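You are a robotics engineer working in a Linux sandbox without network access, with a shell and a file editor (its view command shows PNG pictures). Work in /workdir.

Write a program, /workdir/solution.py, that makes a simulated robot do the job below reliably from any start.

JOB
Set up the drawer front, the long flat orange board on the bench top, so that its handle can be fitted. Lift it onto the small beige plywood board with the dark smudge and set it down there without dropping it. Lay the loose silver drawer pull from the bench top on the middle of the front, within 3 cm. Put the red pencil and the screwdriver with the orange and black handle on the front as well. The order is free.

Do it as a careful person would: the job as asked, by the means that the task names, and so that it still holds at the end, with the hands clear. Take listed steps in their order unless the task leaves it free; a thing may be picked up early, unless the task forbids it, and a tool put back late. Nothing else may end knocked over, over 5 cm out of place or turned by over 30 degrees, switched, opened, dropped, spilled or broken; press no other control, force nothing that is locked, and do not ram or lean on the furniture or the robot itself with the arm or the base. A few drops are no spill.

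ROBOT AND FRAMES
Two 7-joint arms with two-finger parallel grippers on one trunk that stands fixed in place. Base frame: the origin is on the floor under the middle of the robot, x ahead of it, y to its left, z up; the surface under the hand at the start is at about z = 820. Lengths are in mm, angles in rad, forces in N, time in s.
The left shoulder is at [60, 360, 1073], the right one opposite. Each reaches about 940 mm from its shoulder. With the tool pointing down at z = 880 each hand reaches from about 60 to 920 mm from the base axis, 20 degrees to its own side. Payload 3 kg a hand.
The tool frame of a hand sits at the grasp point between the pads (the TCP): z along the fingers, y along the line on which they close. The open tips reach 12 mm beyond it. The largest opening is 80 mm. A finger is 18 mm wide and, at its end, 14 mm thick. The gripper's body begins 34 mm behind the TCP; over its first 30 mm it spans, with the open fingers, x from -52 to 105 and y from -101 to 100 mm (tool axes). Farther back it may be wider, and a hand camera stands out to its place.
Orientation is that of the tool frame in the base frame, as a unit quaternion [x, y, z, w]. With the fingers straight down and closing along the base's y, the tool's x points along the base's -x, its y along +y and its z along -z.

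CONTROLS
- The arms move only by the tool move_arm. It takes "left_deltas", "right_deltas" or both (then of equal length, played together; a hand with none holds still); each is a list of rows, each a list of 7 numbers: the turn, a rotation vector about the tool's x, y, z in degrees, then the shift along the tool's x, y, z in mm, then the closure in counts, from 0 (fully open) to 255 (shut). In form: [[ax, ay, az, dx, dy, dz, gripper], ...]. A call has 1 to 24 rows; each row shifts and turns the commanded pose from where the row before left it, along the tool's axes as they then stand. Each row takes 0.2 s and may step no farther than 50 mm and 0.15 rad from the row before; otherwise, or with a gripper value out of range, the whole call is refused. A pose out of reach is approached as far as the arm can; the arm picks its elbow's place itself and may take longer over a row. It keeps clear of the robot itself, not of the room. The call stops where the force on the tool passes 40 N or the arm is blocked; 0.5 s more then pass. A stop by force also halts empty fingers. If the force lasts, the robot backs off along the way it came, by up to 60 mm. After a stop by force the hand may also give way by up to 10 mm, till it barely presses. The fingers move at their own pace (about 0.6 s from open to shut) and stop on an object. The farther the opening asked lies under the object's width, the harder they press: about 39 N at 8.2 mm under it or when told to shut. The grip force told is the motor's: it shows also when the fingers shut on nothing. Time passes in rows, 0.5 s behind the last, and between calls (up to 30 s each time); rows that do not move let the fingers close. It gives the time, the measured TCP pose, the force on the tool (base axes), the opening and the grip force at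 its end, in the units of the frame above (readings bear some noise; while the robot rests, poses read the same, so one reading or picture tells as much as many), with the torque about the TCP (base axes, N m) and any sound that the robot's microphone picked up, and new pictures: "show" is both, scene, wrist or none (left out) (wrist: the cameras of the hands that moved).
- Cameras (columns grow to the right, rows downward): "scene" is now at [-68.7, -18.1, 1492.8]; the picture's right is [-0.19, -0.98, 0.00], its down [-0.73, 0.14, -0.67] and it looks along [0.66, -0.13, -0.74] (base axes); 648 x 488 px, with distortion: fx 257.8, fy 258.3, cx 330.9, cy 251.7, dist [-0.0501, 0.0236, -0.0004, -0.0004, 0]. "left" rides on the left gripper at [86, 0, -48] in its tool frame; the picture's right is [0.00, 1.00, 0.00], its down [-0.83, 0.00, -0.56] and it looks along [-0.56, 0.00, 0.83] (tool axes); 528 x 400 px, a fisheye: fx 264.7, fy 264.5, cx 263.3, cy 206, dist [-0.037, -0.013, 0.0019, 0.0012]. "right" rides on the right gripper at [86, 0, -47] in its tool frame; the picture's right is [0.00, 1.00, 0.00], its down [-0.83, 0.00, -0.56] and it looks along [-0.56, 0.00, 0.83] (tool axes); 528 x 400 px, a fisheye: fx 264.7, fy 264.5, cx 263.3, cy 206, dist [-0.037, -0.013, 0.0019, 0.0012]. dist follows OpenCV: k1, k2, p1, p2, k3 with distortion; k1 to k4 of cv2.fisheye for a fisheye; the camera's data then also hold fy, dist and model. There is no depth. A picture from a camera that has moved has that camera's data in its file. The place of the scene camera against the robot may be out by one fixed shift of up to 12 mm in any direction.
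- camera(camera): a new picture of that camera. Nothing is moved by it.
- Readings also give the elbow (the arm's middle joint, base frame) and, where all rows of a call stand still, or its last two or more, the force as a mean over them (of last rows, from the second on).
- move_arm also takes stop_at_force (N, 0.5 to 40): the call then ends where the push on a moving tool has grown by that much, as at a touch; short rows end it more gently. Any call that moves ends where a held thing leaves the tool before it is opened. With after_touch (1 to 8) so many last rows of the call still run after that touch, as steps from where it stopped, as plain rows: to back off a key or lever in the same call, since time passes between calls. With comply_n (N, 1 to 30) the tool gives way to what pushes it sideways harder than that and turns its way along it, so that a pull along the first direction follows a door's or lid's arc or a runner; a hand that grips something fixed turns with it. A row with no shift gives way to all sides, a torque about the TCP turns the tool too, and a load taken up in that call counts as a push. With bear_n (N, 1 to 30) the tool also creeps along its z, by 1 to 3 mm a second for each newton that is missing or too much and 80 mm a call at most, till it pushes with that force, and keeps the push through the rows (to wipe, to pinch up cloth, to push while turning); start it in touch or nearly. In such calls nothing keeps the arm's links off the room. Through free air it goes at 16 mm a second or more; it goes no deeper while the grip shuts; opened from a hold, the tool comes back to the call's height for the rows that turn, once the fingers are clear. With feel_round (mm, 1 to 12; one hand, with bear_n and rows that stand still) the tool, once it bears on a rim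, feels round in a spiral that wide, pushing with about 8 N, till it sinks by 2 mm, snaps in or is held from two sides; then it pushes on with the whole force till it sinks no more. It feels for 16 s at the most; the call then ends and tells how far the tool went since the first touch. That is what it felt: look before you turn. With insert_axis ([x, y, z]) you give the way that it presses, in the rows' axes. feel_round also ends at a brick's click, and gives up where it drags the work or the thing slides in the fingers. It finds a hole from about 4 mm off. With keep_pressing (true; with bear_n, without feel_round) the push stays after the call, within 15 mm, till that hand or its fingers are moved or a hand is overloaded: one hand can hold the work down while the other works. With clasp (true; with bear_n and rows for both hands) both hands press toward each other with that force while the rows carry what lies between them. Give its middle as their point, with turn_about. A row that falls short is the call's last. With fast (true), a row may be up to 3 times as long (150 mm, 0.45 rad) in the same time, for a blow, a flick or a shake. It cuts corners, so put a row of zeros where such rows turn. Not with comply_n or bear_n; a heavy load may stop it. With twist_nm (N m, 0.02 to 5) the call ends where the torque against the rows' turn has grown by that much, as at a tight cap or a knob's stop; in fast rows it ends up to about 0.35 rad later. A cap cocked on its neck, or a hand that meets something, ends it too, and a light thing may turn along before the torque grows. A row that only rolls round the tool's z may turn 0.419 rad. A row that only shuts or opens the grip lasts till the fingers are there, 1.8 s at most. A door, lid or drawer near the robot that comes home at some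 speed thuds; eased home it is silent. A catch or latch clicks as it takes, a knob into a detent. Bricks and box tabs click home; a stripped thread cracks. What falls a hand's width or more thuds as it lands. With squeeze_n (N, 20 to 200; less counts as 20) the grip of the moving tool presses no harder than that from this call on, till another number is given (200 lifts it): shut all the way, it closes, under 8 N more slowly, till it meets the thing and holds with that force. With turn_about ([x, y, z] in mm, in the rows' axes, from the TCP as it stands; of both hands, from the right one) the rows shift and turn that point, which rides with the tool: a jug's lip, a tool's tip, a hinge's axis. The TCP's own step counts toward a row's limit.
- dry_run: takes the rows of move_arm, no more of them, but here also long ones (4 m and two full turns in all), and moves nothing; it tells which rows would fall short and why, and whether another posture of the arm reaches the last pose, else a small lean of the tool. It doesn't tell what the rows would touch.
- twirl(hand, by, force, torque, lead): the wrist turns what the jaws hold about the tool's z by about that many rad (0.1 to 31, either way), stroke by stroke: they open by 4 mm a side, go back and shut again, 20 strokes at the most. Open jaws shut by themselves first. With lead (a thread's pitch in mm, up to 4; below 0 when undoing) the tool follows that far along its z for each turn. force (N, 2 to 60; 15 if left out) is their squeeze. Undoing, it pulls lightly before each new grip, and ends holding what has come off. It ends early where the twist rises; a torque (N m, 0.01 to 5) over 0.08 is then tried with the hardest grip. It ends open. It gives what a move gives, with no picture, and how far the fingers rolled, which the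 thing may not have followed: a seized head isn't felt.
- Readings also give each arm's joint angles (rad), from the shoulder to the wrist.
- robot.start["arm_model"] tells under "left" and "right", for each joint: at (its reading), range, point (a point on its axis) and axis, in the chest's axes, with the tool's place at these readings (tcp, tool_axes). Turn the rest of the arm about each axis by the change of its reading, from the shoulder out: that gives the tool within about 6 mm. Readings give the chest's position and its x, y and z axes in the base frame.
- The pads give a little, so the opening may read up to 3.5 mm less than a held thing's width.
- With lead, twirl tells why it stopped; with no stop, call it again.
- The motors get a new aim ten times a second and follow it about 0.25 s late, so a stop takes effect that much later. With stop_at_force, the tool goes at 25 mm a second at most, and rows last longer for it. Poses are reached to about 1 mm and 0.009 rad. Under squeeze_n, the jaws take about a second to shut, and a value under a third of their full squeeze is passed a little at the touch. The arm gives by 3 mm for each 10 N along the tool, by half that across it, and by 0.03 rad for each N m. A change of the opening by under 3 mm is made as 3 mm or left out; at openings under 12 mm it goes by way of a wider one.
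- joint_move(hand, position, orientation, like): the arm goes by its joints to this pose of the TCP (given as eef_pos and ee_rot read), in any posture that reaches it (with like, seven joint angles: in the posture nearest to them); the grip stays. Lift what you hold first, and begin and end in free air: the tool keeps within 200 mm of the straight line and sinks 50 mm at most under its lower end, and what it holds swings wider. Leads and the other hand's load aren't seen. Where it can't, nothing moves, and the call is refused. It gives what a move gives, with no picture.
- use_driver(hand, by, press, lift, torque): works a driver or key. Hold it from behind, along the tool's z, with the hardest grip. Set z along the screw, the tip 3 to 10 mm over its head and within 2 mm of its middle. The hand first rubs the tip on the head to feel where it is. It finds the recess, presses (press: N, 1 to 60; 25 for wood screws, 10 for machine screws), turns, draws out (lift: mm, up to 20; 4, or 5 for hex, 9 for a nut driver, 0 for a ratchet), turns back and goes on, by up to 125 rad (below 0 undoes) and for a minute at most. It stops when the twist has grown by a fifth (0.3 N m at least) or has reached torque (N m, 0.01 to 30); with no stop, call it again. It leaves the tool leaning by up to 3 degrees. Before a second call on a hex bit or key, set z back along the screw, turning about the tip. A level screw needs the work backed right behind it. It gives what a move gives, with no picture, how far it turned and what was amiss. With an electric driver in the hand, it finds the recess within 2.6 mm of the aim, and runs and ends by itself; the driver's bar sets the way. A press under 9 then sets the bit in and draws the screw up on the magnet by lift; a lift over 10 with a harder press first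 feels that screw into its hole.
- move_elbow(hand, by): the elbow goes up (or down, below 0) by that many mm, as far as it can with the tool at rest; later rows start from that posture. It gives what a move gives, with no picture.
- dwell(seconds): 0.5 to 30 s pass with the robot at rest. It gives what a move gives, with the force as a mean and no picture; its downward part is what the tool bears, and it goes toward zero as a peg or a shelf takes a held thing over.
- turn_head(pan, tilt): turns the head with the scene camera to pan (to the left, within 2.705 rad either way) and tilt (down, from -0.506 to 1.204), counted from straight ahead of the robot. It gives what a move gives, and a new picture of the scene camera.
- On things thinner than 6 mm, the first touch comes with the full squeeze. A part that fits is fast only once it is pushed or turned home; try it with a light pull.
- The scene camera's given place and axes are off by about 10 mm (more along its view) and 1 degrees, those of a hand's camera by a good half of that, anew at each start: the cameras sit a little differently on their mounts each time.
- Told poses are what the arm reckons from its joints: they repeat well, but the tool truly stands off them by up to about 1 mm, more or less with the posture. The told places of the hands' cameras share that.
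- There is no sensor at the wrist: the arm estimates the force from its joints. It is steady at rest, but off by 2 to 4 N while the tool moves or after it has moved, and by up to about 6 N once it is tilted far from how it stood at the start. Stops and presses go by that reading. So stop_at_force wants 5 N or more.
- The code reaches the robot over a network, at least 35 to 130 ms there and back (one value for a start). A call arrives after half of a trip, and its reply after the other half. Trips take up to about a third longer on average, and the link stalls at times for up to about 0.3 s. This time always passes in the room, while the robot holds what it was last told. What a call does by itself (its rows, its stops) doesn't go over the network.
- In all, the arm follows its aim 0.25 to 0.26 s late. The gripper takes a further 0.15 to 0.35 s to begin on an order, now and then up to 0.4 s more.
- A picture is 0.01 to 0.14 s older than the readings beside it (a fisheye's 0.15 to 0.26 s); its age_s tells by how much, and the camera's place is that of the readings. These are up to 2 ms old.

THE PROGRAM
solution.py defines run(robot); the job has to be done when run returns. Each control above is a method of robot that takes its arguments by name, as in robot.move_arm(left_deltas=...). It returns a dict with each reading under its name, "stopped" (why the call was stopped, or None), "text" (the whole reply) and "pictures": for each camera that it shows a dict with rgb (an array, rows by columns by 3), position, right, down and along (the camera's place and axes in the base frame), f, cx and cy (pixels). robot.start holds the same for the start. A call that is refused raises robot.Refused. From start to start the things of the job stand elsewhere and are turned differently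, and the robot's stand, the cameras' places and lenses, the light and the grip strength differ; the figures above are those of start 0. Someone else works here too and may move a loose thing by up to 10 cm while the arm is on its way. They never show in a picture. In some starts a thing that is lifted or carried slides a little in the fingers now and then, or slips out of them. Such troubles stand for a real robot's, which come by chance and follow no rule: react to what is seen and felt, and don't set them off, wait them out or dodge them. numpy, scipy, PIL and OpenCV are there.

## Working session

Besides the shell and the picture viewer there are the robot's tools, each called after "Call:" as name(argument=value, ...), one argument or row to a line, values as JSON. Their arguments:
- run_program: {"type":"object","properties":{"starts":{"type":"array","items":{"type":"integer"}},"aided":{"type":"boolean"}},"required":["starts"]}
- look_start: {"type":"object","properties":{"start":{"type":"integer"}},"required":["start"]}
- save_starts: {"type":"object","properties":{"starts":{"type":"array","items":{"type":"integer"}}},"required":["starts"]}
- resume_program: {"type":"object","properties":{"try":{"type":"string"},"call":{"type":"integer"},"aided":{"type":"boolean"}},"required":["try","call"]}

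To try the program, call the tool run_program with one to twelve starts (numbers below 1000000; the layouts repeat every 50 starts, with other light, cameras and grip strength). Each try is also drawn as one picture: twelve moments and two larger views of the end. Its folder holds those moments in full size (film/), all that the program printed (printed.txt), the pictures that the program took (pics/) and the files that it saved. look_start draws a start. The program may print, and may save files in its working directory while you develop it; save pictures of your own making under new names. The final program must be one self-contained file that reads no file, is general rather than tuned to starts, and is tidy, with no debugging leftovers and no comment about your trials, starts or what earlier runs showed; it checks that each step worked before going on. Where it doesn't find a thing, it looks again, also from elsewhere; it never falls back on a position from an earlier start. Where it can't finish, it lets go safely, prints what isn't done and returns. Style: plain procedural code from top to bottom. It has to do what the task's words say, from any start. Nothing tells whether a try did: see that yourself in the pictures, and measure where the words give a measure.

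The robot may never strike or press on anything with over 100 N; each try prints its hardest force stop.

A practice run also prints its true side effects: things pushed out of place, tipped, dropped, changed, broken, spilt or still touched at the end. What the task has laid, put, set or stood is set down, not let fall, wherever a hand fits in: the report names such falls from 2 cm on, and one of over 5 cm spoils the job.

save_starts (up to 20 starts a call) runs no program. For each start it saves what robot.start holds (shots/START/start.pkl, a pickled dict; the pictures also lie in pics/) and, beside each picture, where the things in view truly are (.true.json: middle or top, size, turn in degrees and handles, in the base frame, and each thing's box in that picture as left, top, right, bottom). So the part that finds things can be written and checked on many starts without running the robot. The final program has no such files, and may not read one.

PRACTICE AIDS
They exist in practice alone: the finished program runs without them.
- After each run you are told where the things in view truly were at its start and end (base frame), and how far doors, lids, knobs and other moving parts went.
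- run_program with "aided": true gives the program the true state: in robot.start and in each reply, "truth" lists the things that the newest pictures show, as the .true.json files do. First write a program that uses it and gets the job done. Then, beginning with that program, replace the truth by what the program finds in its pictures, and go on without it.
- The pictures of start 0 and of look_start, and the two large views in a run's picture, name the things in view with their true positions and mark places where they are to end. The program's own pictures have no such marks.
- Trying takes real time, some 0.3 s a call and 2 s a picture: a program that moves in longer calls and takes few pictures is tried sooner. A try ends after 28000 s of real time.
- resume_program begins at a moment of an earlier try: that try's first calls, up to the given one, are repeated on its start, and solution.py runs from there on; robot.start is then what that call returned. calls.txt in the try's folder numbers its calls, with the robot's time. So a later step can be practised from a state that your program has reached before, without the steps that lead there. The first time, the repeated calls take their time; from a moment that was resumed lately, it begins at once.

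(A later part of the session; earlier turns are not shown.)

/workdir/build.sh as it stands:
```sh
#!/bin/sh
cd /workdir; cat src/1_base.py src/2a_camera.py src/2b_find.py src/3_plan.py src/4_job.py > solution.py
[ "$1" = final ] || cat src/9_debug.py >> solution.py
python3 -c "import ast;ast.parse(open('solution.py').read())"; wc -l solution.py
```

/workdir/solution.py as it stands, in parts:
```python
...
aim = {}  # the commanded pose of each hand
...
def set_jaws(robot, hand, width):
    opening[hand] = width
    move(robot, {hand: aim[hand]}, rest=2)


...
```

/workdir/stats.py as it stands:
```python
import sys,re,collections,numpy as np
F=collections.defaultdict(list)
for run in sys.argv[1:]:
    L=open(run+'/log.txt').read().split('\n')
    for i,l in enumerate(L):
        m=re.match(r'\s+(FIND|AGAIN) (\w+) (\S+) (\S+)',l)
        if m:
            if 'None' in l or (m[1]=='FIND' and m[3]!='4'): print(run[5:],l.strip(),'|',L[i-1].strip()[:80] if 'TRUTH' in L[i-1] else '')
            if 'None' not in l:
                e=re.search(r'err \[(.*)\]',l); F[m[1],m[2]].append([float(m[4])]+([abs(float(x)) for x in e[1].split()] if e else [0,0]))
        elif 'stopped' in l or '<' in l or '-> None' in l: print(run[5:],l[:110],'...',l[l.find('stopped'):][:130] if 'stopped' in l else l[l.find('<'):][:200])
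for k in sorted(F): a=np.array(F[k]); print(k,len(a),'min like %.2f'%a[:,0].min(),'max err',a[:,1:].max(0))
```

```bash
cd /workdir && python3 stats.py runs/028_* | cut -c1-200 | head -50; grep -n "pick_up\|TRUTH\|AGAIN\|plan_transfer" runs/028_start204/log.txt | cut -c1-200 | sed -n 1,70p
```

```text
028_start118 FIND front 4 None | 
028_start118 FIND front 6 None | 
028_start118 FIND front 8 0.71 [424.7 233.3] 90 z841 err [1.3 0.3] -0.2 | 
028_start118 FIND pull 8 0.62 [658.6 119.2] 270 z820 err [-2.2 -0.4] -0.0 | 
028_start118 FIND pencil 8 0.73 [627.6 282.8] 163 z820 err [ 5.  -1.5] -0.5 | 
028_start118 FIND screwdriver 8 0.69 [654.6 482.4] 199 z820 err [-2.3 -1.7] -0.9 | 
028_start118 FIND front 4 None | 
028_start118 FIND front 6 None | 
028_start118 FIND front 8 0.71 [425.1 234.2] 90 z841 err [ 2.2 -0.1] -0.1 | 
028_start118 FIND pull 8 0.74 [424.2 236.2] 271 z861 err [-1.2 -1.8] 0.1 | 
028_start118 FIND pencil 8 0.74 [628.3 282.7] 163 z820 err [ 4.3 -1.6] -0.5 | 
028_start118 FIND screwdriver 8 0.69 [654.8 482.6] 199 z820 err [-2.6 -1.8] -0.9 | 
028_start118 121 272.5 do_next/transfer l [424.9  53.1 873.7 -89.6   0.1  -0.1] F[-0.3 -0.4  2.1] w6.1 q[ 0.2  0.2  0.4  2. ... stopped in row 9 (left hand): the force on the tool changed by as much a
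028_start118 FIND front 4 None | 
028_start118 FIND front 6 None | 
028_start118 FIND front 8 0.69 [425.2 234.4] 90 z841 err [ 2.4 -0.2] -0.1 | 
028_start118 FIND pull 8 0.74 [424.5 235.9] 271 z861 err [-1.  -1.5] 0.0 | 
028_start118 FIND pencil 8 0.66 [425.   55.1] 91 z861 err [ 5.1 -0.1] -0.5 | 
028_start118 FIND screwdriver 8 0.68 [654.8 482.5] 199 z820 err [-2.5 -1.7] -1.0 | 
028_start118 FIND front 4 None | 
028_start118 FIND front 6 None | 
028_start118 FIND front 8 0.71 [425.  234.3] 90 z841 err [ 2.3 -0. ] -0.1 | 
028_start118 FIND pull 8 0.74 [424.5 236.1] 271 z861 err [-1.1 -1.5] -0.1 | 
028_start118 FIND pencil 8 0.65 [425.1  55.6] 91 z861 err [ 5.6 -0.2] -0.5 | 
028_start118 FIND screwdriver 8 0.70 [421.9 413. ] 123 z861 err [ 1.2 -1.8] -0.3 | 
028_start158 AGAIN pencil None 0.01 shift 6.3 2.9 err [-57.3  53.6] 3.2 | TRUTH pencil [807. 369. 824.  72.   2.]
028_start158    plan_transfer pencil -> None ... e
028_start158 118 250.3 do_next/transfer l [558.8 399.7 880.5  89.9   8.2 -16. ] F[-0.8  1.2 -0.9] w33.1 q[ 0.9  0.3 -0.9  2 ... stopped in row 4 (left hand): the force on the tool changed by as much a
028_start173 AGAIN screwdriver None 0.06 shift 9.1 -0.7 err [75.1 -0.1] 0.2 | TRUTH screwdriver [768. 398. 835.  46.   0.]
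028_start204 99 197.2 do_next/transfer/pick_up l [730.8 306.2 839.5 -28.2  -0.    0. ] F[ 0.6 -0.2  1.6] w26.5 q[-0.   0.7  ... stopped in row 12 (left hand): the force on the tool changed by as much 
028_start211 132 265.8 do_next/transfer l [548.  258.9 877.7 -90.2  -0.   -0.2] F[ 1.9 -0.5 -0.6] w32.0 q[-0.   0.2  0.2  2 ... stopped in row 4 (left hand): the force on the tool changed by as much a
028_start217 AGAIN screwdriver None -0.02 shift 6.2 -2.2 err [ 45.  -72.3] 0.7 | TRUTH screwdriver [677. 334. 835.  66.  22.]
028_start217 130 289.9 do_next/transfer/pick_up l [660.8 296.2 837.9  67.3  -7.7   0.2] F[ 0.5  0.8 -0.4] w49.7 q[ 0.3  0.6 ... stopped in row 12 (left hand): the force on the tool changed by as much 
('AGAIN', 'front') 12 min like 0.58 max err [1.7 1.8]
('AGAIN', 'pencil') 27 min like 0.81 max err [8.9 2.4]
('AGAIN', 'plywood') 12 min like 0.52 max err [1.6 2. ]
('AGAIN', 'pull') 24 min like 0.50 max err [2.1 2.3]
('AGAIN', 'screwdriver') 26 min like 0.51 max err [10.9  2.2]
('FIND', 'front') 64 min like 0.49 max err [7.7 3.9]
('FIND', 'pencil') 64 min like 0.57 max err [7.6 2.1]
('FIND', 'plywood') 12 min like 0.68 max err [2. 1.]
('FIND', 'pull') 64 min like 0.46 max err [2.2 2.6]
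('FIND', 'screwdriver') 64 min like 0.56 max err [3.1 2.2]
3:   TRUTH front [ 517. -312.  831.   92.    0.]
4:   TRUTH plywood [505. 258. 829.  57.   0.]
5:   TRUTH pull [691. -78. 825. -90.   0.]
6:   TRUTH pencil [723. 309. 824. -28.   0.]
7:   TRUTH screwdriver [ 753.  436.  835. -165.    0.]
35:   AGAIN front ok 0.67 shift 1.7 0.2 err [ 1.5 -1.7] 0.2
36:   AGAIN plywood ok 0.58 shift 0.8 0.1 err [ 1.  -0.8] -0.0
75:   TRUTH front [507. 218. 849.  99.   0.]
85:   plan_transfer pull -> {'hand': 'left', 'take': array([697.6, -77.1, 832.7, -89.9,   0. ,   0. ]), 'put': array([514.4, 221.1, 873.7, -81.4,   0. ,   0. ]), 'width': 28}
86:64 125.2 transfer/pick_up/travel r [ 481.3 -359.6 1098.8    0.5    0.1    0. ] F[ 1.7  1.6 -1.7] w80.0 q[ 0.4 -0.4 -0.4  2.4 -0.2  1.1  0.1] ely-412 
87:65 128.4 transfer/pick_up/travel l [700.5 -75.5 927.5 -89.7  -0.    0.2] F[1.4 0.8 1.2] w80.0 q[ 0.4  0.9  0.4  1.  -0.3  1.2 -0.8] ely220 
88:66 129.6 do_next/transfer/pick_up l [697.4 -77.1 927.1 -89.7  -0.1   0.1] F[1.6 0.5 1.4] w80.0 q[ 0.4  0.9  0.4  1.1 -0.3  1.2 -0.8] ely220 
89:67 cam left do_next/transfer/pick_up/snap
90:   AGAIN pull ok 0.59 shift 0.9 -0.7 err [ 0.1 -0.4] -0.6
91:68 131.4 do_next/transfer/pick_up l [697.4 -77.8 882.6 -90.2   0.    0.2] F[2.8 0.6 0.7] w80.0 q[ 0.4  1.   0.4  1.1 -0.3  1.1 -0.8] ely219 
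92:69 cam left do_next/transfer/pick_up/snap
93:   AGAIN pull ok 0.56 shift 0.8 -0.1 err [ 0.9 -0.4] -0.7
94:70 133.3 transfer/pick_up/set_jaws l [697.5 -77.8 882.5 -90.5   0.1   0.1] F[2.5 0.3 1. ] w27.7 q[ 0.4  1.   0.4  1.1 -0.3  1.1 -0.8] ely219 
95:71 134.2 do_next/transfer/pick_up l [697.1 -79.  871.8 -90.5   0.1   0.1] F[ 1.4 -0.1  0.3] w27.7 q[ 0.4  1.   0.4  1.1 -0.4  1.1 -0.8] ely217 
96:72 137.2 do_next/transfer/pick_up l [697.  -78.8 832.7 -90.5   0.1   0.1] F[ 1.8 -0.1  1.2] w27.7 q[ 0.4  1.1  0.4  1.1 -0.4  1.1 -0.8] ely213 
97:73 138.7 transfer/pick_up/set_jaws l [697.1 -78.8 832.8 -90.5   0.1   0.1] F[ 2.4 -0.2  1.7] w9.0 q[ 0.4  1.1  0.4  1.1 -0.4  1.1 -0.8] ely213 
111:   TRUTH pull [507. 222. 866. -80.   0.]
121:   plan_transfer pencil -> {'hand': 'left', 'take': array([730.1, 306.3, 832.7, -27.9,   0. ,   0. ]), 'put': array([534.5,  41.2, 873.7, -81.4,   0. ,   0. ]), 'width': 26}
122:91 186.6 transfer/pick_up/travel r [ 478.8 -361.1 1100.5   -0.1   -0.    -0.1] F[ 2.2  0.3 -2. ] w80.0 q[ 0.1 -0.4 -0.1  2.4 -0.   1.1  0. ] ely-367 
123:92 188.1 transfer/pick_up/travel l [730.1 305.8 928.3 -27.9  -0.1   0. ] F[ 1.1 -0.6  1.7] w80.0 q[-0.   0.5  0.1  1.7 -0.1  0.9 -0.4] ely357 
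124:93 189.3 do_next/transfer/pick_up l [730.  305.8 928.2 -27.7  -0.1   0. ] F[ 0.7 -0.4  1.4] w80.0 q[-0.   0.5  0.1  1.7 -0.1  0.9 -0.4] ely357 
125:94 cam left do_next/transfer/pick_up/snap
126:   AGAIN pencil ok 0.86 shift 0.6 -0.1 err [7.1 1.4] -0.0
127:95 191.1 do_next/transfer/pick_up l [729.9 306.1 883.1 -27.8  -0.1   0. ] F[ 1.3 -0.3  0.5] w80.0 q[-0.   0.6  0.1  1.7 -0.1  0.8 -0.3] ely357 
128:96 cam left do_next/transfer/pick_up/snap
129:   AGAIN pencil ok 0.82 shift 0.7 -0.3 err [7.8 1.6] -0.3
130:97 192.9 transfer/pick_up/set_jaws l [729.9 306.1 883.2 -27.7  -0.1   0. ] F[ 0.7 -0.2  0.7] w26.5 q[-0.   0.6  0.1  1.7 -0.1  0.8 -0.3] ely357 
131:98 194.0 do_next/transfer/pick_up l [730.3 305.9 873.2 -28.2  -0.1   0. ] F[1.5 0.2 0.8] w26.5 q[-0.   0.6  0.1  1.7 -0.1  0.8 -0.4] ely356 
132:99 197.2 do_next/transfer/pick_up l [730.8 306.2 839.5 -28.2  -0.    0. ] F[ 0.6 -0.2  1.6] w26.5 q[-0.   0.7  0.1  1.7 -0.1  0.8 -0.3] ely357 stopped in row 12 (left hand): the force on the tool 
136:   TRUTH pencil [801. 247. 824. -28.   0.]
146:   plan_transfer pencil -> {'hand': 'left', 'take': array([807.4, 245. , 832.7, -28.3,   0. ,   0. ]), 'put': array([534.3,  40. , 873.7, -81.5,   0. ,   0. ]), 'width': 26}
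147:107 228.2 transfer/pick_up/travel r [ 478.9 -360.2 1100.7   -0.3    0.1   -0. ] F[ 3.   0.7 -1.2] w80.0 q[ 0.1 -0.4 -0.1  2.4 -0.   1.1  0. ] ely-368 
148:108 229.8 transfer/pick_up/travel l [806.3 244.4 928.3 -28.4  -0.   -0.1] F[1.3 0.  1.8] w80.0 q[ 0.   0.8  0.2  1.2 -0.1  1.1 -0.3] ely333 
149:109 230.9 do_next/transfer/pick_up l [807.3 245.2 927.4 -28.2  -0.1  -0.2] F[2.  0.3 1.2] w80.0 q[ 0.   0.8  0.2  1.2 -0.1  1.1 -0.3] ely334 
150:110 cam left do_next/transfer/pick_up/snap
151:   AGAIN pencil ok 0.85 shift 1.0 0.1 err [7.1 2.1] -0.2
152:111 232.7 do_next/transfer/pick_up l [807.7 245.3 882.8 -28.2   0.1  -0.3] F[ 2.3  0.7 -0.2] w80.0 q[ 0.1  0.9  0.1  1.2 -0.1  1.  -0.3] ely333 
153:112 cam left do_next/transfer/pick_up/snap
154:   AGAIN pencil ok 0.82 shift 0.7 -0.2 err [6.5 2.4] -0.4
155:113 234.8 transfer/pick_up/set_jaws l [807.7 245.3 882.8 -28.2   0.1  -0.3] F[ 2.5  0.9 -0.2] w25.7 q[ 0.1  0.9  0.1  1.2 -0.1  1.  -0.3] ely333 
156:114 235.7 do_next/transfer/pick_up l [807.8 246.7 872.3 -28.2  -0.1  -0.2] F[1.7 0.6 0.4] w25.7 q[ 0.   0.9  0.1  1.2 -0.1  1.  -0.3] ely332 
157:115 238.7 do_next/transfer/pick_up l [807.9 246.2 832.9 -28.2  -0.1  -0.2] F[3.4 0.7 0.8] w25.7 q[ 0.1  1.   0.1  1.2 -0.1  1.  -0.3] ely332 
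158:116 240.2 transfer/pick_up/set_jaws l [807.9 246.2 832.9 -28.2  -0.1  -0.2] F[3.4 0.8 0.7] w6.2 q[ 0.1  1.   0.1  1.2 -0.1  1.  -0.3] ely332 
172:   TRUTH pencil [533.  47. 865. -81.   0.]
182:   plan_transfer screwdriver -> {'hand': 'left', 'take': array([798. , 449.5, 836. ,  14.4,   0. ,   0. ]), 'put': array([508.3, 361.2, 877. , -51.3,   0. ,   0. ]), 'width': 50}
183:134 286.3 transfer/pick_up/travel r [ 479.1 -360.6 1100.4   -0.1    0.1   -0.2] F[ 2.2 -0.4 -1.6] w80.0 q[ 0.1 -0.4 -0.1  2.4 -0.   1.1  0. ] ely-370 
184:135 288.0 transfer/pick_up/travel l [797.2 450.  931.3  14.8   0.2  -0.1] F[2.8 0.  2.1] w79.6 q[-0.2  0.8  0.1  1.3 -0.1  1.1  0.2] ely402 
185:136 289.2 do_next/transfer/pick_up l [797.  450.  931.2  14.7   0.1  -0.2] F[2.7 0.7 0.9] w79.6 q[-0.2  0.8  0.1  1.3 -0.1  1.1  0.2] ely402 
186:137 cam left do_next/transfer/pick_up/snap
187:   AGAIN screwdriver ok 0.82 shift 0.6 0.3 err [-1.3 -1.8] -0.3
188:138 291.0 do_next/transfer/pick_up l [796.5 449.9 886.5  14.7   0.1  -0.2] F[1.9 0.5 1.5] w79.6 q[-0.2  0.8  0.1  1.3 -0.1  1.   0.2] ely402 
189:139 cam left do_next/transfer/pick_up/snap
190:   AGAIN screwdriver ok 0.78 shift 0.8 -0.0 err [-0.5 -1.8] -0.3
191:140 293.0 transfer/pick_up/set_jaws l [796.5 449.9 886.5  14.7   0.1  -0.2] F[1.8 0.3 1.1] w49.5 q[-0.2  0.8  0.1  1.3 -0.1  1.   0.2] ely402 
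192:141 294.0 do_next/transfer/pick_up l [795.9 449.6 876.2  14.7   0.1  -0.2] F[0.9 0.3 1.4] w49.5 q[-0.2  0.8  0.1  1.3 -0.1  1.   0.2] ely403 
193:142 296.9 do_next/transfer/pick_up l [795.6 449.7 836.5  14.7   0.1  -0.1] F[1.1 0.8 0.2] w49.5 q[-0.2  0.9  0.1  1.3 -0.1  0.9  0.2] ely404 
194:143 298.5 transfer/pick_up/set_jaws l [795.7 449.5 836.7  14.8   0.3  -0.2] F[1.3 0.1 0.7] w32.4 q[-0.2  0.9  0.1  1.3 -0.1  0.9  0.2] ely404 
207:   TRUTH screwdriver [479. 394. 876. 130.   0.]
```

```bash
cd /workdir && cat > v/slip.txt <<'EOF'

_carry=carry
_slipped=set()
def carry(robot,name,things,plan):
    if name in _slipped: return _carry(robot,name,things,plan)
    _slipped.add(name)
    rng=np.random.default_rng(int(abs(things[name]['at'][0]*7+things[name]['at'][1]*3)))
    part=rng.uniform(0.15,0.85)
    hand=plan['hand']
    _carry(robot,name,things,dict(plan,put=aim[hand]+part*(plan['put']-aim[hand])))
    print('SLIP',name,round(part,2),aim[hand])
    set_jaws(robot,hand,plan['width']); set_jaws(robot,hand,0)
    return _carry(robot,name,things,plan)
EOF
./build.sh && cat v/slip.txt >> solution.py
```

```text
1079 solution.py
```

Call:
run_program(
  starts=[100,101,102,103,105,107],
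  aided=true,
)

```text
start 100: the program ran to its end; ended at 346 s after 178 calls; force stops 0; side effects: none; picture: runs/029_start100/film.png
truly, at the start (base frame, mm): taped drawer front middle [520.0, -330.0, 831.0], turned -90.0 degrees; plywood board middle [556.0, 193.0, 829.0], turned -60.0 degrees; drawer pull middle [747.0, -58.0, 825.0], turned -90.0 degrees; pencil middle [765.0, 155.0, 824.0], turned -74.0 degrees; cross screwdriver middle [870.0, 331.0, 835.0], turned 27.0 degrees
truly, at the end (base frame, mm): taped drawer front middle [560.0, 186.0, 849.0], turned -90.0 degrees; plywood board middle [556.0, 193.0, 829.0], turned -60.0 degrees; drawer pull middle [561.0, 188.0, 866.0], turned -89.0 degrees; pencil middle [622.0, 56.0, 865.0], turned -85.0 degrees; cross screwdriver middle [557.0, 359.0, 876.0], turned 60.0 degrees; drill chuck middle [1108.0, -222.0, 1021.0], turned to 0.0 degrees (shut 0.0, open 360.0)
truly, parts that move: drill chuck turns from 0 (shut) to 360 (open) degrees: 0 at the start, 0 to 0 on the way, 0 at the end; first runner screw slides from 0 (shut) to 12 (open) mm: 0 at the start, 0 to 0 on the way, 0 at the end; second runner screw slides from 0 (shut) to 12 (open) mm: 0 at the start, 0 to 0 on the way, 0 at the end; third runner screw slides from 0 (shut) to 12 (open) mm: 0 at the start, 0 to 0 on the way, 0 at the end; drill battery release button turns from 0 (shut) to 12 (open) degrees: -0 at the start, -0 to -0 on the way, -0 at the end
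SLIP pull 0.6 [643.1  88.9 881.7  90.2   0.    0. ]
The pull was not carried to its place; looking again.
SLIP pencil 0.7 [623.4  49.  881.7 -85.2   0.    0. ]
The pencil was not carried to its place; looking again.
SLIP screwdriver 0.73 [618.5 323.5 885.   51.3   0.    0. ]
The front is on the plywood with all three things on it.
max elbow y 383.0

start 101: the program ran to its end; ended at 501 s after 253 calls; force stops 0; side effects: none; picture: runs/029_start101/film.png
truly, at the start (base frame, mm): taped drawer front middle [520.0, -280.0, 831.0], turned -90.0 degrees; plywood board middle [534.0, 190.0, 829.0], turned -110.0 degrees; drawer pull middle [698.0, -36.0, 825.0], turned -90.0 degrees; pencil middle [755.0, 303.0, 824.0], turned 179.0 degrees; cross screwdriver middle [823.0, 451.0, 835.0], turned -171.0 degrees
truly, at the end (base frame, mm): taped drawer front middle [493.0, 175.0, 849.0], turned -69.0 degrees; plywood board middle [489.0, 177.0, 829.0], turned -89.0 degrees; drawer pull middle [491.0, 174.0, 866.0], turned -69.0 degrees; pencil middle [559.0, 5.0, 865.0], turned 111.0 degrees; cross screwdriver middle [429.0, 341.0, 876.0], turned 109.0 degrees; drill chuck middle [1108.0, -172.0, 1021.0], turned to 0.0 degrees (shut 0.0, open 360.0); first runner screw middle [795.0, -440.0, 847.0], slid to 0.0 (shut 0.0, open 12.0)
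truly, parts that move: first runner screw slides from 0 (shut) to 12 (open) mm: 0 at the start, 0 to 0 on the way, 0 at the end; drill chuck turns from 0 (shut) to 360 (open) degrees: 0 at the start, 0 to 0 on the way, 0 at the end; first nail slides from 0 (shut) to 14 (open) mm: 0 at the start, 0 to 0 on the way, 0 at the end; second runner screw slides from 0 (shut) to 12 (open) mm: 0 at the start, 0 to 0 on the way, 0 at the end; third runner screw slides from 0 (shut) to 12 (open) mm: 0 at the start, 0 to 0 on the way, 0 at the end
SLIP pull 0.45 [631.9  62.6 881.7 -90.    0.    0. ]
The pull was not carried to its place; looking again.
SLIP pencil 0.51 [642.8 153.1 881.7 -45.6   0.    0. ]
The pencil was not carried to its place; looking again.
SLIP screwdriver 0.32 [759.1 414.7 885.  -22.3   0.   -8. ]
The screwdriver was not carried to its place; looking again.
The front is on the plywood with all three things on it.
max elbow y 400.0

start 102: the program ran to its end; ended at 390 s after 208 calls; force stops 1, the hardest at 41 N; side effects: none; picture: runs/029_start102/film.png
truly, at the start (base frame, mm): taped drawer front middle [473.0, -362.0, 831.0], turned -94.0 degrees; plywood board middle [487.0, 135.0, 829.0], turned -90.0 degrees; drawer pull middle [599.0, 56.0, 825.0], turned -90.0 degrees; pencil middle [710.0, 194.0, 824.0], turned -8.0 degrees; cross screwdriver middle [782.0, 328.0, 835.0], turned -134.0 degrees; first runner screw middle [695.0, -440.0, 847.0], slid to 0.0 (shut 0.0, open 12.0)
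truly, at the end (base frame, mm): taped drawer front middle [480.0, 134.0, 849.0], turned -101.0 degrees; plywood board middle [487.0, 135.0, 829.0], turned -90.0 degrees; drawer pull middle [481.0, 136.0, 866.0], turned -101.0 degrees; pencil middle [446.0, -34.0, 865.0], turned -101.0 degrees; cross screwdriver middle [516.0, 314.0, 876.0], turned 82.0 degrees; drill chuck middle [1008.0, -172.0, 1021.0], turned to 0.0 degrees (shut 0.0, open 360.0); drill trigger middle [1079.0, -178.0, 970.0], slid to -0.0 (shut 0.0, open 8.0); screw tub middle [1060.0, 380.0, 865.0], turned -90.0 degrees; first runner screw middle [695.0, -440.0, 847.0], slid to 0.0 (shut 0.0, open 12.0); drill battery release button middle [1047.0, -175.0, 845.0], turned to -0.0 degrees (shut 0.0, open 12.0); cordless drill middle [1102.0, -180.0, 958.0], turned 175.0 degrees
truly, parts that move: first runner screw slides from 0 (shut) to 12 (open) mm: 0 at the start, 0 to 0 on the way, 0 at the end; second runner screw slides from 0 (shut) to 12 (open) mm: 0 at the start, 0 to 0 on the way, 0 at the end; drill chuck turns from 0 (shut) to 360 (open) degrees: 0 at the start, 0 to 0 on the way, 0 at the end; drill battery release button turns from 0 (shut) to 12 (open) degrees: -0 at the start, -0 to -0 on the way, -0 at the end; drill trigger slides from 0 (shut) to 8 (open) mm: -0 at the start, -0 to -0 on the way, -0 at the end; first nail slides from 0 (shut) to 14 (open) mm: 0 at the start, 0 to 0 on the way, 0 at the end; direction switch slides from 0 (shut) to 8 (open) mm: 0 at the start, 0 to 0 on the way, 0 at the end; third runner screw slides from 0 (shut) to 12 (open) mm: 0 at the start, 0 to 0 on the way, 0 at the end
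SLIP pull 0.64 [530.  105.5 881.7 -97.6   0.    0. ]
The pull was not carried to its place; looking again.
SLIP pencil 0.68 [531.2  33.6 891.7 -71.8   0.    0. ]
The pencil was not carried to its place; looking again.
SLIP screwdriver 0.62 [624.3 303.9 885.  -45.3   0.    0. ]
The front is on the plywood with all three things on it.
max elbow y 373.8

start 103: the program ran to its end; ended at 591 s after 275 calls; force stops 0; side effects: pencil was let fall 3 cm into its place; cross screwdriver was let fall 5 cm into its place; picture: runs/029_start103/film.png
truly, at the start (base frame, mm): taped drawer front middle [470.0, -330.0, 831.0], turned -90.0 degrees; plywood board middle [492.0, 136.0, 829.0], turned 80.0 degrees; drawer pull middle [654.0, -112.0, 825.0], turned -90.0 degrees; pencil middle [679.0, 211.0, 824.0], turned -164.0 degrees; cross screwdriver middle [737.0, 345.0, 835.0], turned -52.0 degrees
truly, at the end (base frame, mm): taped drawer front middle [494.0, 133.0, 849.0], turned -90.0 degrees; plywood board middle [492.0, 136.0, 829.0], turned 80.0 degrees; drawer pull middle [497.0, 135.0, 866.0], turned -88.0 degrees; pencil middle [652.0, 171.0, 845.0], turned 180.0 degrees; cross screwdriver middle [630.0, 331.0, 835.0], turned -69.0 degrees; drill chuck middle [1058.0, -222.0, 1021.0], turned to 0.0 degrees (shut 0.0, open 360.0); screw tub middle [1110.0, 330.0, 865.0], turned -90.0 degrees
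truly, parts that move: first runner screw slides from 0 (shut) to 12 (open) mm: 0 at the start, 0 to 0 on the way, 0 at the end; drill chuck turns from 0 (shut) to 360 (open) degrees: 0 at the start, 0 to 0 on the way, 0 at the end; second runner screw slides from 0 (shut) to 12 (open) mm: 0 at the start, 0 to 0 on the way, 0 at the end
SLIP pull 0.7 [550.3  59.4 881.7 -89.7   0.    0. ]
The pull was not carried to its place; looking again.
SLIP pencil 0.15 [649.1 170.3 881.7  -0.1   0.    0. ]
The pencil was not carried to its place; looking again.
The pencil is not where it was seen; looking again.
The fingers missed the pencil; looking again.
The fingers missed the pencil; looking again.
The fingers missed the pencil; looking again.
The fingers missed the pencil; looking again.
The fingers missed the pencil; looking again.
SLIP screwdriver 0.42 [620.4 368.5 885.  -67.7   0.    0. ]
The screwdriver was not carried to its place; looking again.
What is left is not seen, can't be reached safely, or has failed too often.
Not done: pencil, screwdriver.
max elbow y 373.1

start 105: the program ran to its end; ended at 574 s after 269 calls; force stops 0; side effects: cross screwdriver was let fall 3 cm into its place; picture: runs/029_start105/film.png
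truly, at the start (base frame, mm): taped drawer front middle [520.0, -330.0, 831.0], turned -90.0 degrees; plywood board middle [591.0, 170.0, 829.0], turned 3.0 degrees; drawer pull middle [795.0, 21.0, 825.0], turned -90.0 degrees; pencil middle [750.0, 200.0, 824.0], turned -90.0 degrees; cross screwdriver middle [787.0, 383.0, 835.0], turned 20.0 degrees
truly, at the end (base frame, mm): taped drawer front middle [591.0, 168.0, 849.0], turned -85.0 degrees; plywood board middle [590.0, 171.0, 829.0], turned 4.0 degrees; drawer pull middle [594.0, 169.0, 866.0], turned -85.0 degrees; pencil middle [666.0, 80.0, 865.0], turned -87.0 degrees; cross screwdriver middle [737.0, 382.0, 851.0], turned 40.0 degrees
truly, parts that move: drill chuck turns from 0 (shut) to 360 (open) degrees: 0 at the start, 0 to 0 on the way, 0 at the end; second runner screw slides from 0 (shut) to 12 (open) mm: 0 at the start, 0 to 0 on the way, 0 at the end; third runner screw slides from 0 (shut) to 12 (open) mm: 0 at the start, 0 to 0 on the way, 0 at the end; first runner screw slides from 0 (shut) to 12 (open) mm: 0 at the start, 0 to 0 on the way, 0 at the end
SLIP pull 0.22 [740.8 100.4 855.7   0.4   0.    0. ]
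The pull was not carried to its place; looking again.
SLIP pencil 0.58 [666.2  71.7 881.7 -87.7   0.    0. ]
The pencil was not carried to its place; looking again.
SLIP screwdriver 0.26 [700.4 352.  885.   30.6   0.    0. ]
The screwdriver was not carried to its place; looking again.
The screwdriver is not where it was seen; looking again.
The screwdriver is not where it was seen; looking again.
The fingers met something above the screwdriver; looking again.
The fingers met something above the screwdriver; looking again.
The fingers met something above the screwdriver; looking again.
The fingers met something above the screwdriver; looking again.
What is left is not seen, can't be reached safely, or has failed too often.
Not done: screwdriver.
max elbow y 378.0

start 107: the program ran to its end; ended at 421 s after 214 calls; force stops 0; side effects: none; picture: runs/029_start107/film.png
truly, at the start (base frame, mm): taped drawer front middle [420.0, -280.0, 831.0], turned -90.0 degrees; plywood board middle [498.0, 246.0, 829.0], turned 116.0 degrees; drawer pull middle [652.0, -70.0, 825.0], turned -90.0 degrees; pencil middle [661.0, 129.0, 824.0], turned -89.0 degrees; cross screwdriver middle [729.0, 331.0, 835.0], turned 45.0 degrees; drill chuck middle [1008.0, -172.0, 1021.0], turned to 0.0 degrees (shut 0.0, open 360.0); side panel middle [695.0, -550.0, 835.0], turned -90.0 degrees; second runner screw middle [695.0, -570.0, 847.0], slid to 0.0 (shut 0.0, open 12.0)
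truly, at the end (base frame, mm): taped drawer front middle [499.0, 245.0, 849.0], turned -90.0 degrees; plywood board middle [498.0, 247.0, 829.0], turned 116.0 degrees; drawer pull middle [501.0, 247.0, 866.0], turned -89.0 degrees; pencil middle [538.0, 78.0, 865.0], turned -89.0 degrees; cross screwdriver middle [494.0, 423.0, 874.0], turned 65.0 degrees; drill chuck middle [1008.0, -172.0, 1021.0], turned to 0.0 degrees (shut 0.0, open 360.0); drill trigger middle [1079.0, -178.0, 970.0], slid to -0.0 (shut 0.0, open 8.0); screw tub middle [1060.0, 380.0, 865.0], turned -90.0 degrees; first runner screw middle [695.0, -440.0, 847.0], slid to 0.0 (shut 0.0, open 12.0); drill battery release button middle [1047.0, -176.0, 845.0], turned to -0.0 degrees (shut 0.0, open 12.0); cordless drill middle [1102.0, -180.0, 958.0], turned 175.0 degrees
truly, parts that move: drill chuck turns from 0 (shut) to 360 (open) degrees: 0 at the start, 0 to 0 on the way, 0 at the end; second runner screw slides from 0 (shut) to 12 (open) mm: 0 at the start, 0 to 0 on the way, 0 at the end; first runner screw slides from 0 (shut) to 12 (open) mm: 0 at the start, 0 to 0 on the way, 0 at the end; drill battery release button turns from 0 (shut) to 12 (open) degrees: -0 at the start, -0 to -0 on the way, -0 at the end; drill trigger slides from 0 (shut) to 8 (open) mm: -0 at the start, -0 to -0 on the way, -0 at the end; first nail slides from 0 (shut) to 14 (open) mm: 0 at the start, 0 to 0 on the way, 0 at the end; direction switch slides from 0 (shut) to 8 (open) mm: 0 at the start, 0 to 0 on the way, 0 at the end; third runner screw slides from 0 (shut) to 12 (open) mm: 0 at the start, 0 to 0 on the way, 0 at the end
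SLIP pull 0.69 [553.1 146.4 881.7 -90.1   0.    0. ]
The pull was not carried to its place; looking again.
The pencil is not where it was seen; looking again.
SLIP pencil 0.84 [537.2  69.2 881.7 -89.6   0.    0. ]
The pencil was not carried to its place; looking again.
SLIP screwdriver 0.39 [620.3 331.5 885.   62.6   0.    0. ]
The screwdriver was not carried to its place; looking again.
The front is on the plywood with all three things on it.
max elbow y 395.1
```

```bash
cd /workdir; python3 stats.py runs/029_start10[12] | cut -c1-220 | head -30; grep -n "TRUTH\|plan_front\|find_boards" runs/029_start101/log.txt | cut -c1-260 | head -30
```

```text
029_start101 216 435.4 do_next/transfer l [532.5 322.3 884.9 -89.    0.4   0.2] F[2.5 0.6 1. ] w32.3 q[-0.4  0.1  0.5  2.5  ... stopped in row 3 (left hand): the force on the tool changed by as much as was asked; the com
029_start102 200 380.4 do_next/transfer l [ 511.   268.9  886.7 -101.1   -0.5   -0.1] F[-1.1 -0.9  1.1] w31.6 q[-0.1  0.1   ... stopped in row 2 (left hand): the force on the tool passed its limit at 41 N (the readings a
('AGAIN', 'front') 2 min like 0.66 max err [1.1 0.9]
('AGAIN', 'pencil') 8 min like 0.79 max err [9.  1.1]
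('AGAIN', 'plywood') 2 min like 0.60 max err [2.2 2.6]
('AGAIN', 'pull') 8 min like 0.60 max err [2.1 1.6]
('AGAIN', 'screwdriver') 8 min like 0.75 max err [2.9 2.2]
('FIND', 'front') 16 min like 0.60 max err [2.5 3. ]
('FIND', 'pencil') 16 min like 0.64 max err [6.3 1.7]
('FIND', 'plywood') 2 min like 0.70 max err [2.1 0.7]
('FIND', 'pull') 16 min like 0.58 max err [1.  1.7]
('FIND', 'screwdriver') 16 min like 0.58 max err [2.5 3.3]
3:   TRUTH front [ 520. -280.  831.  -90.    0.]
4:   TRUTH plywood [ 534.  190.  829. -110.    0.]
5:   TRUTH pull [698. -36. 825. -90.   0.]
6:   TRUTH pencil [755. 303. 824. 179.   0.]
7:   TRUTH screwdriver [ 823.  451.  835. -171.    0.]
27:   find_boards  -> {'front': {'at': array([ 521.1, -279.5]), 'turn': np.float64(89.7918007494117), 'base': np.float64(820.0), 'slope': array([-0., -0.])}, 'plywood': {'at': array([532.7, 188.3]), 'turn': np.float64(70.32036098206184), 'base': 820.0}}
31:   plan_front  -> (1, {'at': array([532.7, 188.3]), 'turn': np.float64(90.0), 'base': 838.0}, [])
74:   TRUTH front [537. 188. 849. -89.   0.]
80:   find_boards  -> {'front': {'at': array([535.5, 187.7]), 'turn': np.float64(90.77851956907448), 'base': np.float64(838.0), 'slope': array([-0., -0.])}, 'plywood': {'at': array([532.7, 188.3]), 'turn': np.float64(70.32036098206184), 'base': 820.0, 'cover':
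112:   TRUTH pull [662.  68. 825. -80. 180.]
118:   find_boards  -> {'front': {'at': array([535.6, 188.1]), 'turn': np.float64(90.84248034930857), 'base': np.float64(838.0), 'slope': array([-0.,  0.])}, 'plywood': {'at': array([532.7, 188.3]), 'turn': np.float64(70.32036098206184), 'base': 820.0, 'cover'
145:   TRUTH pull [534. 187. 866. -89. 180.]
151:   find_boards  -> {'front': {'at': array([536.6, 187.7]), 'turn': np.float64(90.61414425186001), 'base': np.float64(838.0), 'slope': array([-0.,  0.])}, 'plywood': {'at': array([532.7, 188.3]), 'turn': np.float64(70.32036098206184), 'base': 820.0, 'cover'
182:   TRUTH pencil [678. 167. 824. 109.  36.]
188:   find_boards  -> {'front': {'at': array([535.4, 187.4]), 'turn': np.float64(90.8276832451953), 'base': np.float64(838.0), 'slope': array([-0., -0.])}, 'plywood': {'at': array([532.7, 188.3]), 'turn': np.float64(70.32036098206184), 'base': 820.0, 'cover':
219:   TRUTH pencil [540.   5. 865.  91.  36.]
225:   find_boards  -> {'front': {'at': array([535.4, 187.6]), 'turn': np.float64(90.82337284919863), 'base': np.float64(838.0), 'slope': array([-0., -0.])}, 'plywood': {'at': array([532.7, 188.3]), 'turn': np.float64(70.32036098206184), 'base': 820.0, 'cover'
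257:   TRUTH screwdriver [702. 396. 828. 146. 173.]
263:   find_boards  -> {'front': {'at': array([535.3, 187.8]), 'turn': np.float64(90.83267386378162), 'base': np.float64(838.0), 'slope': array([-0., -0.])}, 'plywood': {'at': array([532.7, 188.3]), 'turn': np.float64(70.32036098206184), 'base': 820.0, 'cover'
292:   TRUTH front [493. 175. 849. -69.   0.]
293:   TRUTH plywood [489. 177. 829. -89.   0.]
294:   TRUTH pull [491. 174. 866. -69. 180.]
295:   TRUTH pencil [559.   5. 865. 111.  36.]
296:   TRUTH screwdriver [641. 400. 835. 129.  22.]
302:   find_boards  -> {'front': {'at': array([490.9, 174.4]), 'turn': np.float64(111.30798606386848), 'base': np.float64(838.0), 'slope': array([-0., -0.])}, 'plywood': {'at': array([532.7, 188.3]), 'turn': np.float64(70.32036098206184), 'base': 820.0, 'cover
332:   TRUTH screwdriver [429. 341. 876. 109.  22.]
338:   find_boards  -> {'front': {'at': array([490.4, 175.2]), 'turn': np.float64(111.32501289403875), 'base': np.float64(838.0), 'slope': array([-0., -0.])}, 'plywood': {'at': array([532.7, 188.3]), 'turn': np.float64(70.32036098206184), 'base': 820.0, 'cover
```

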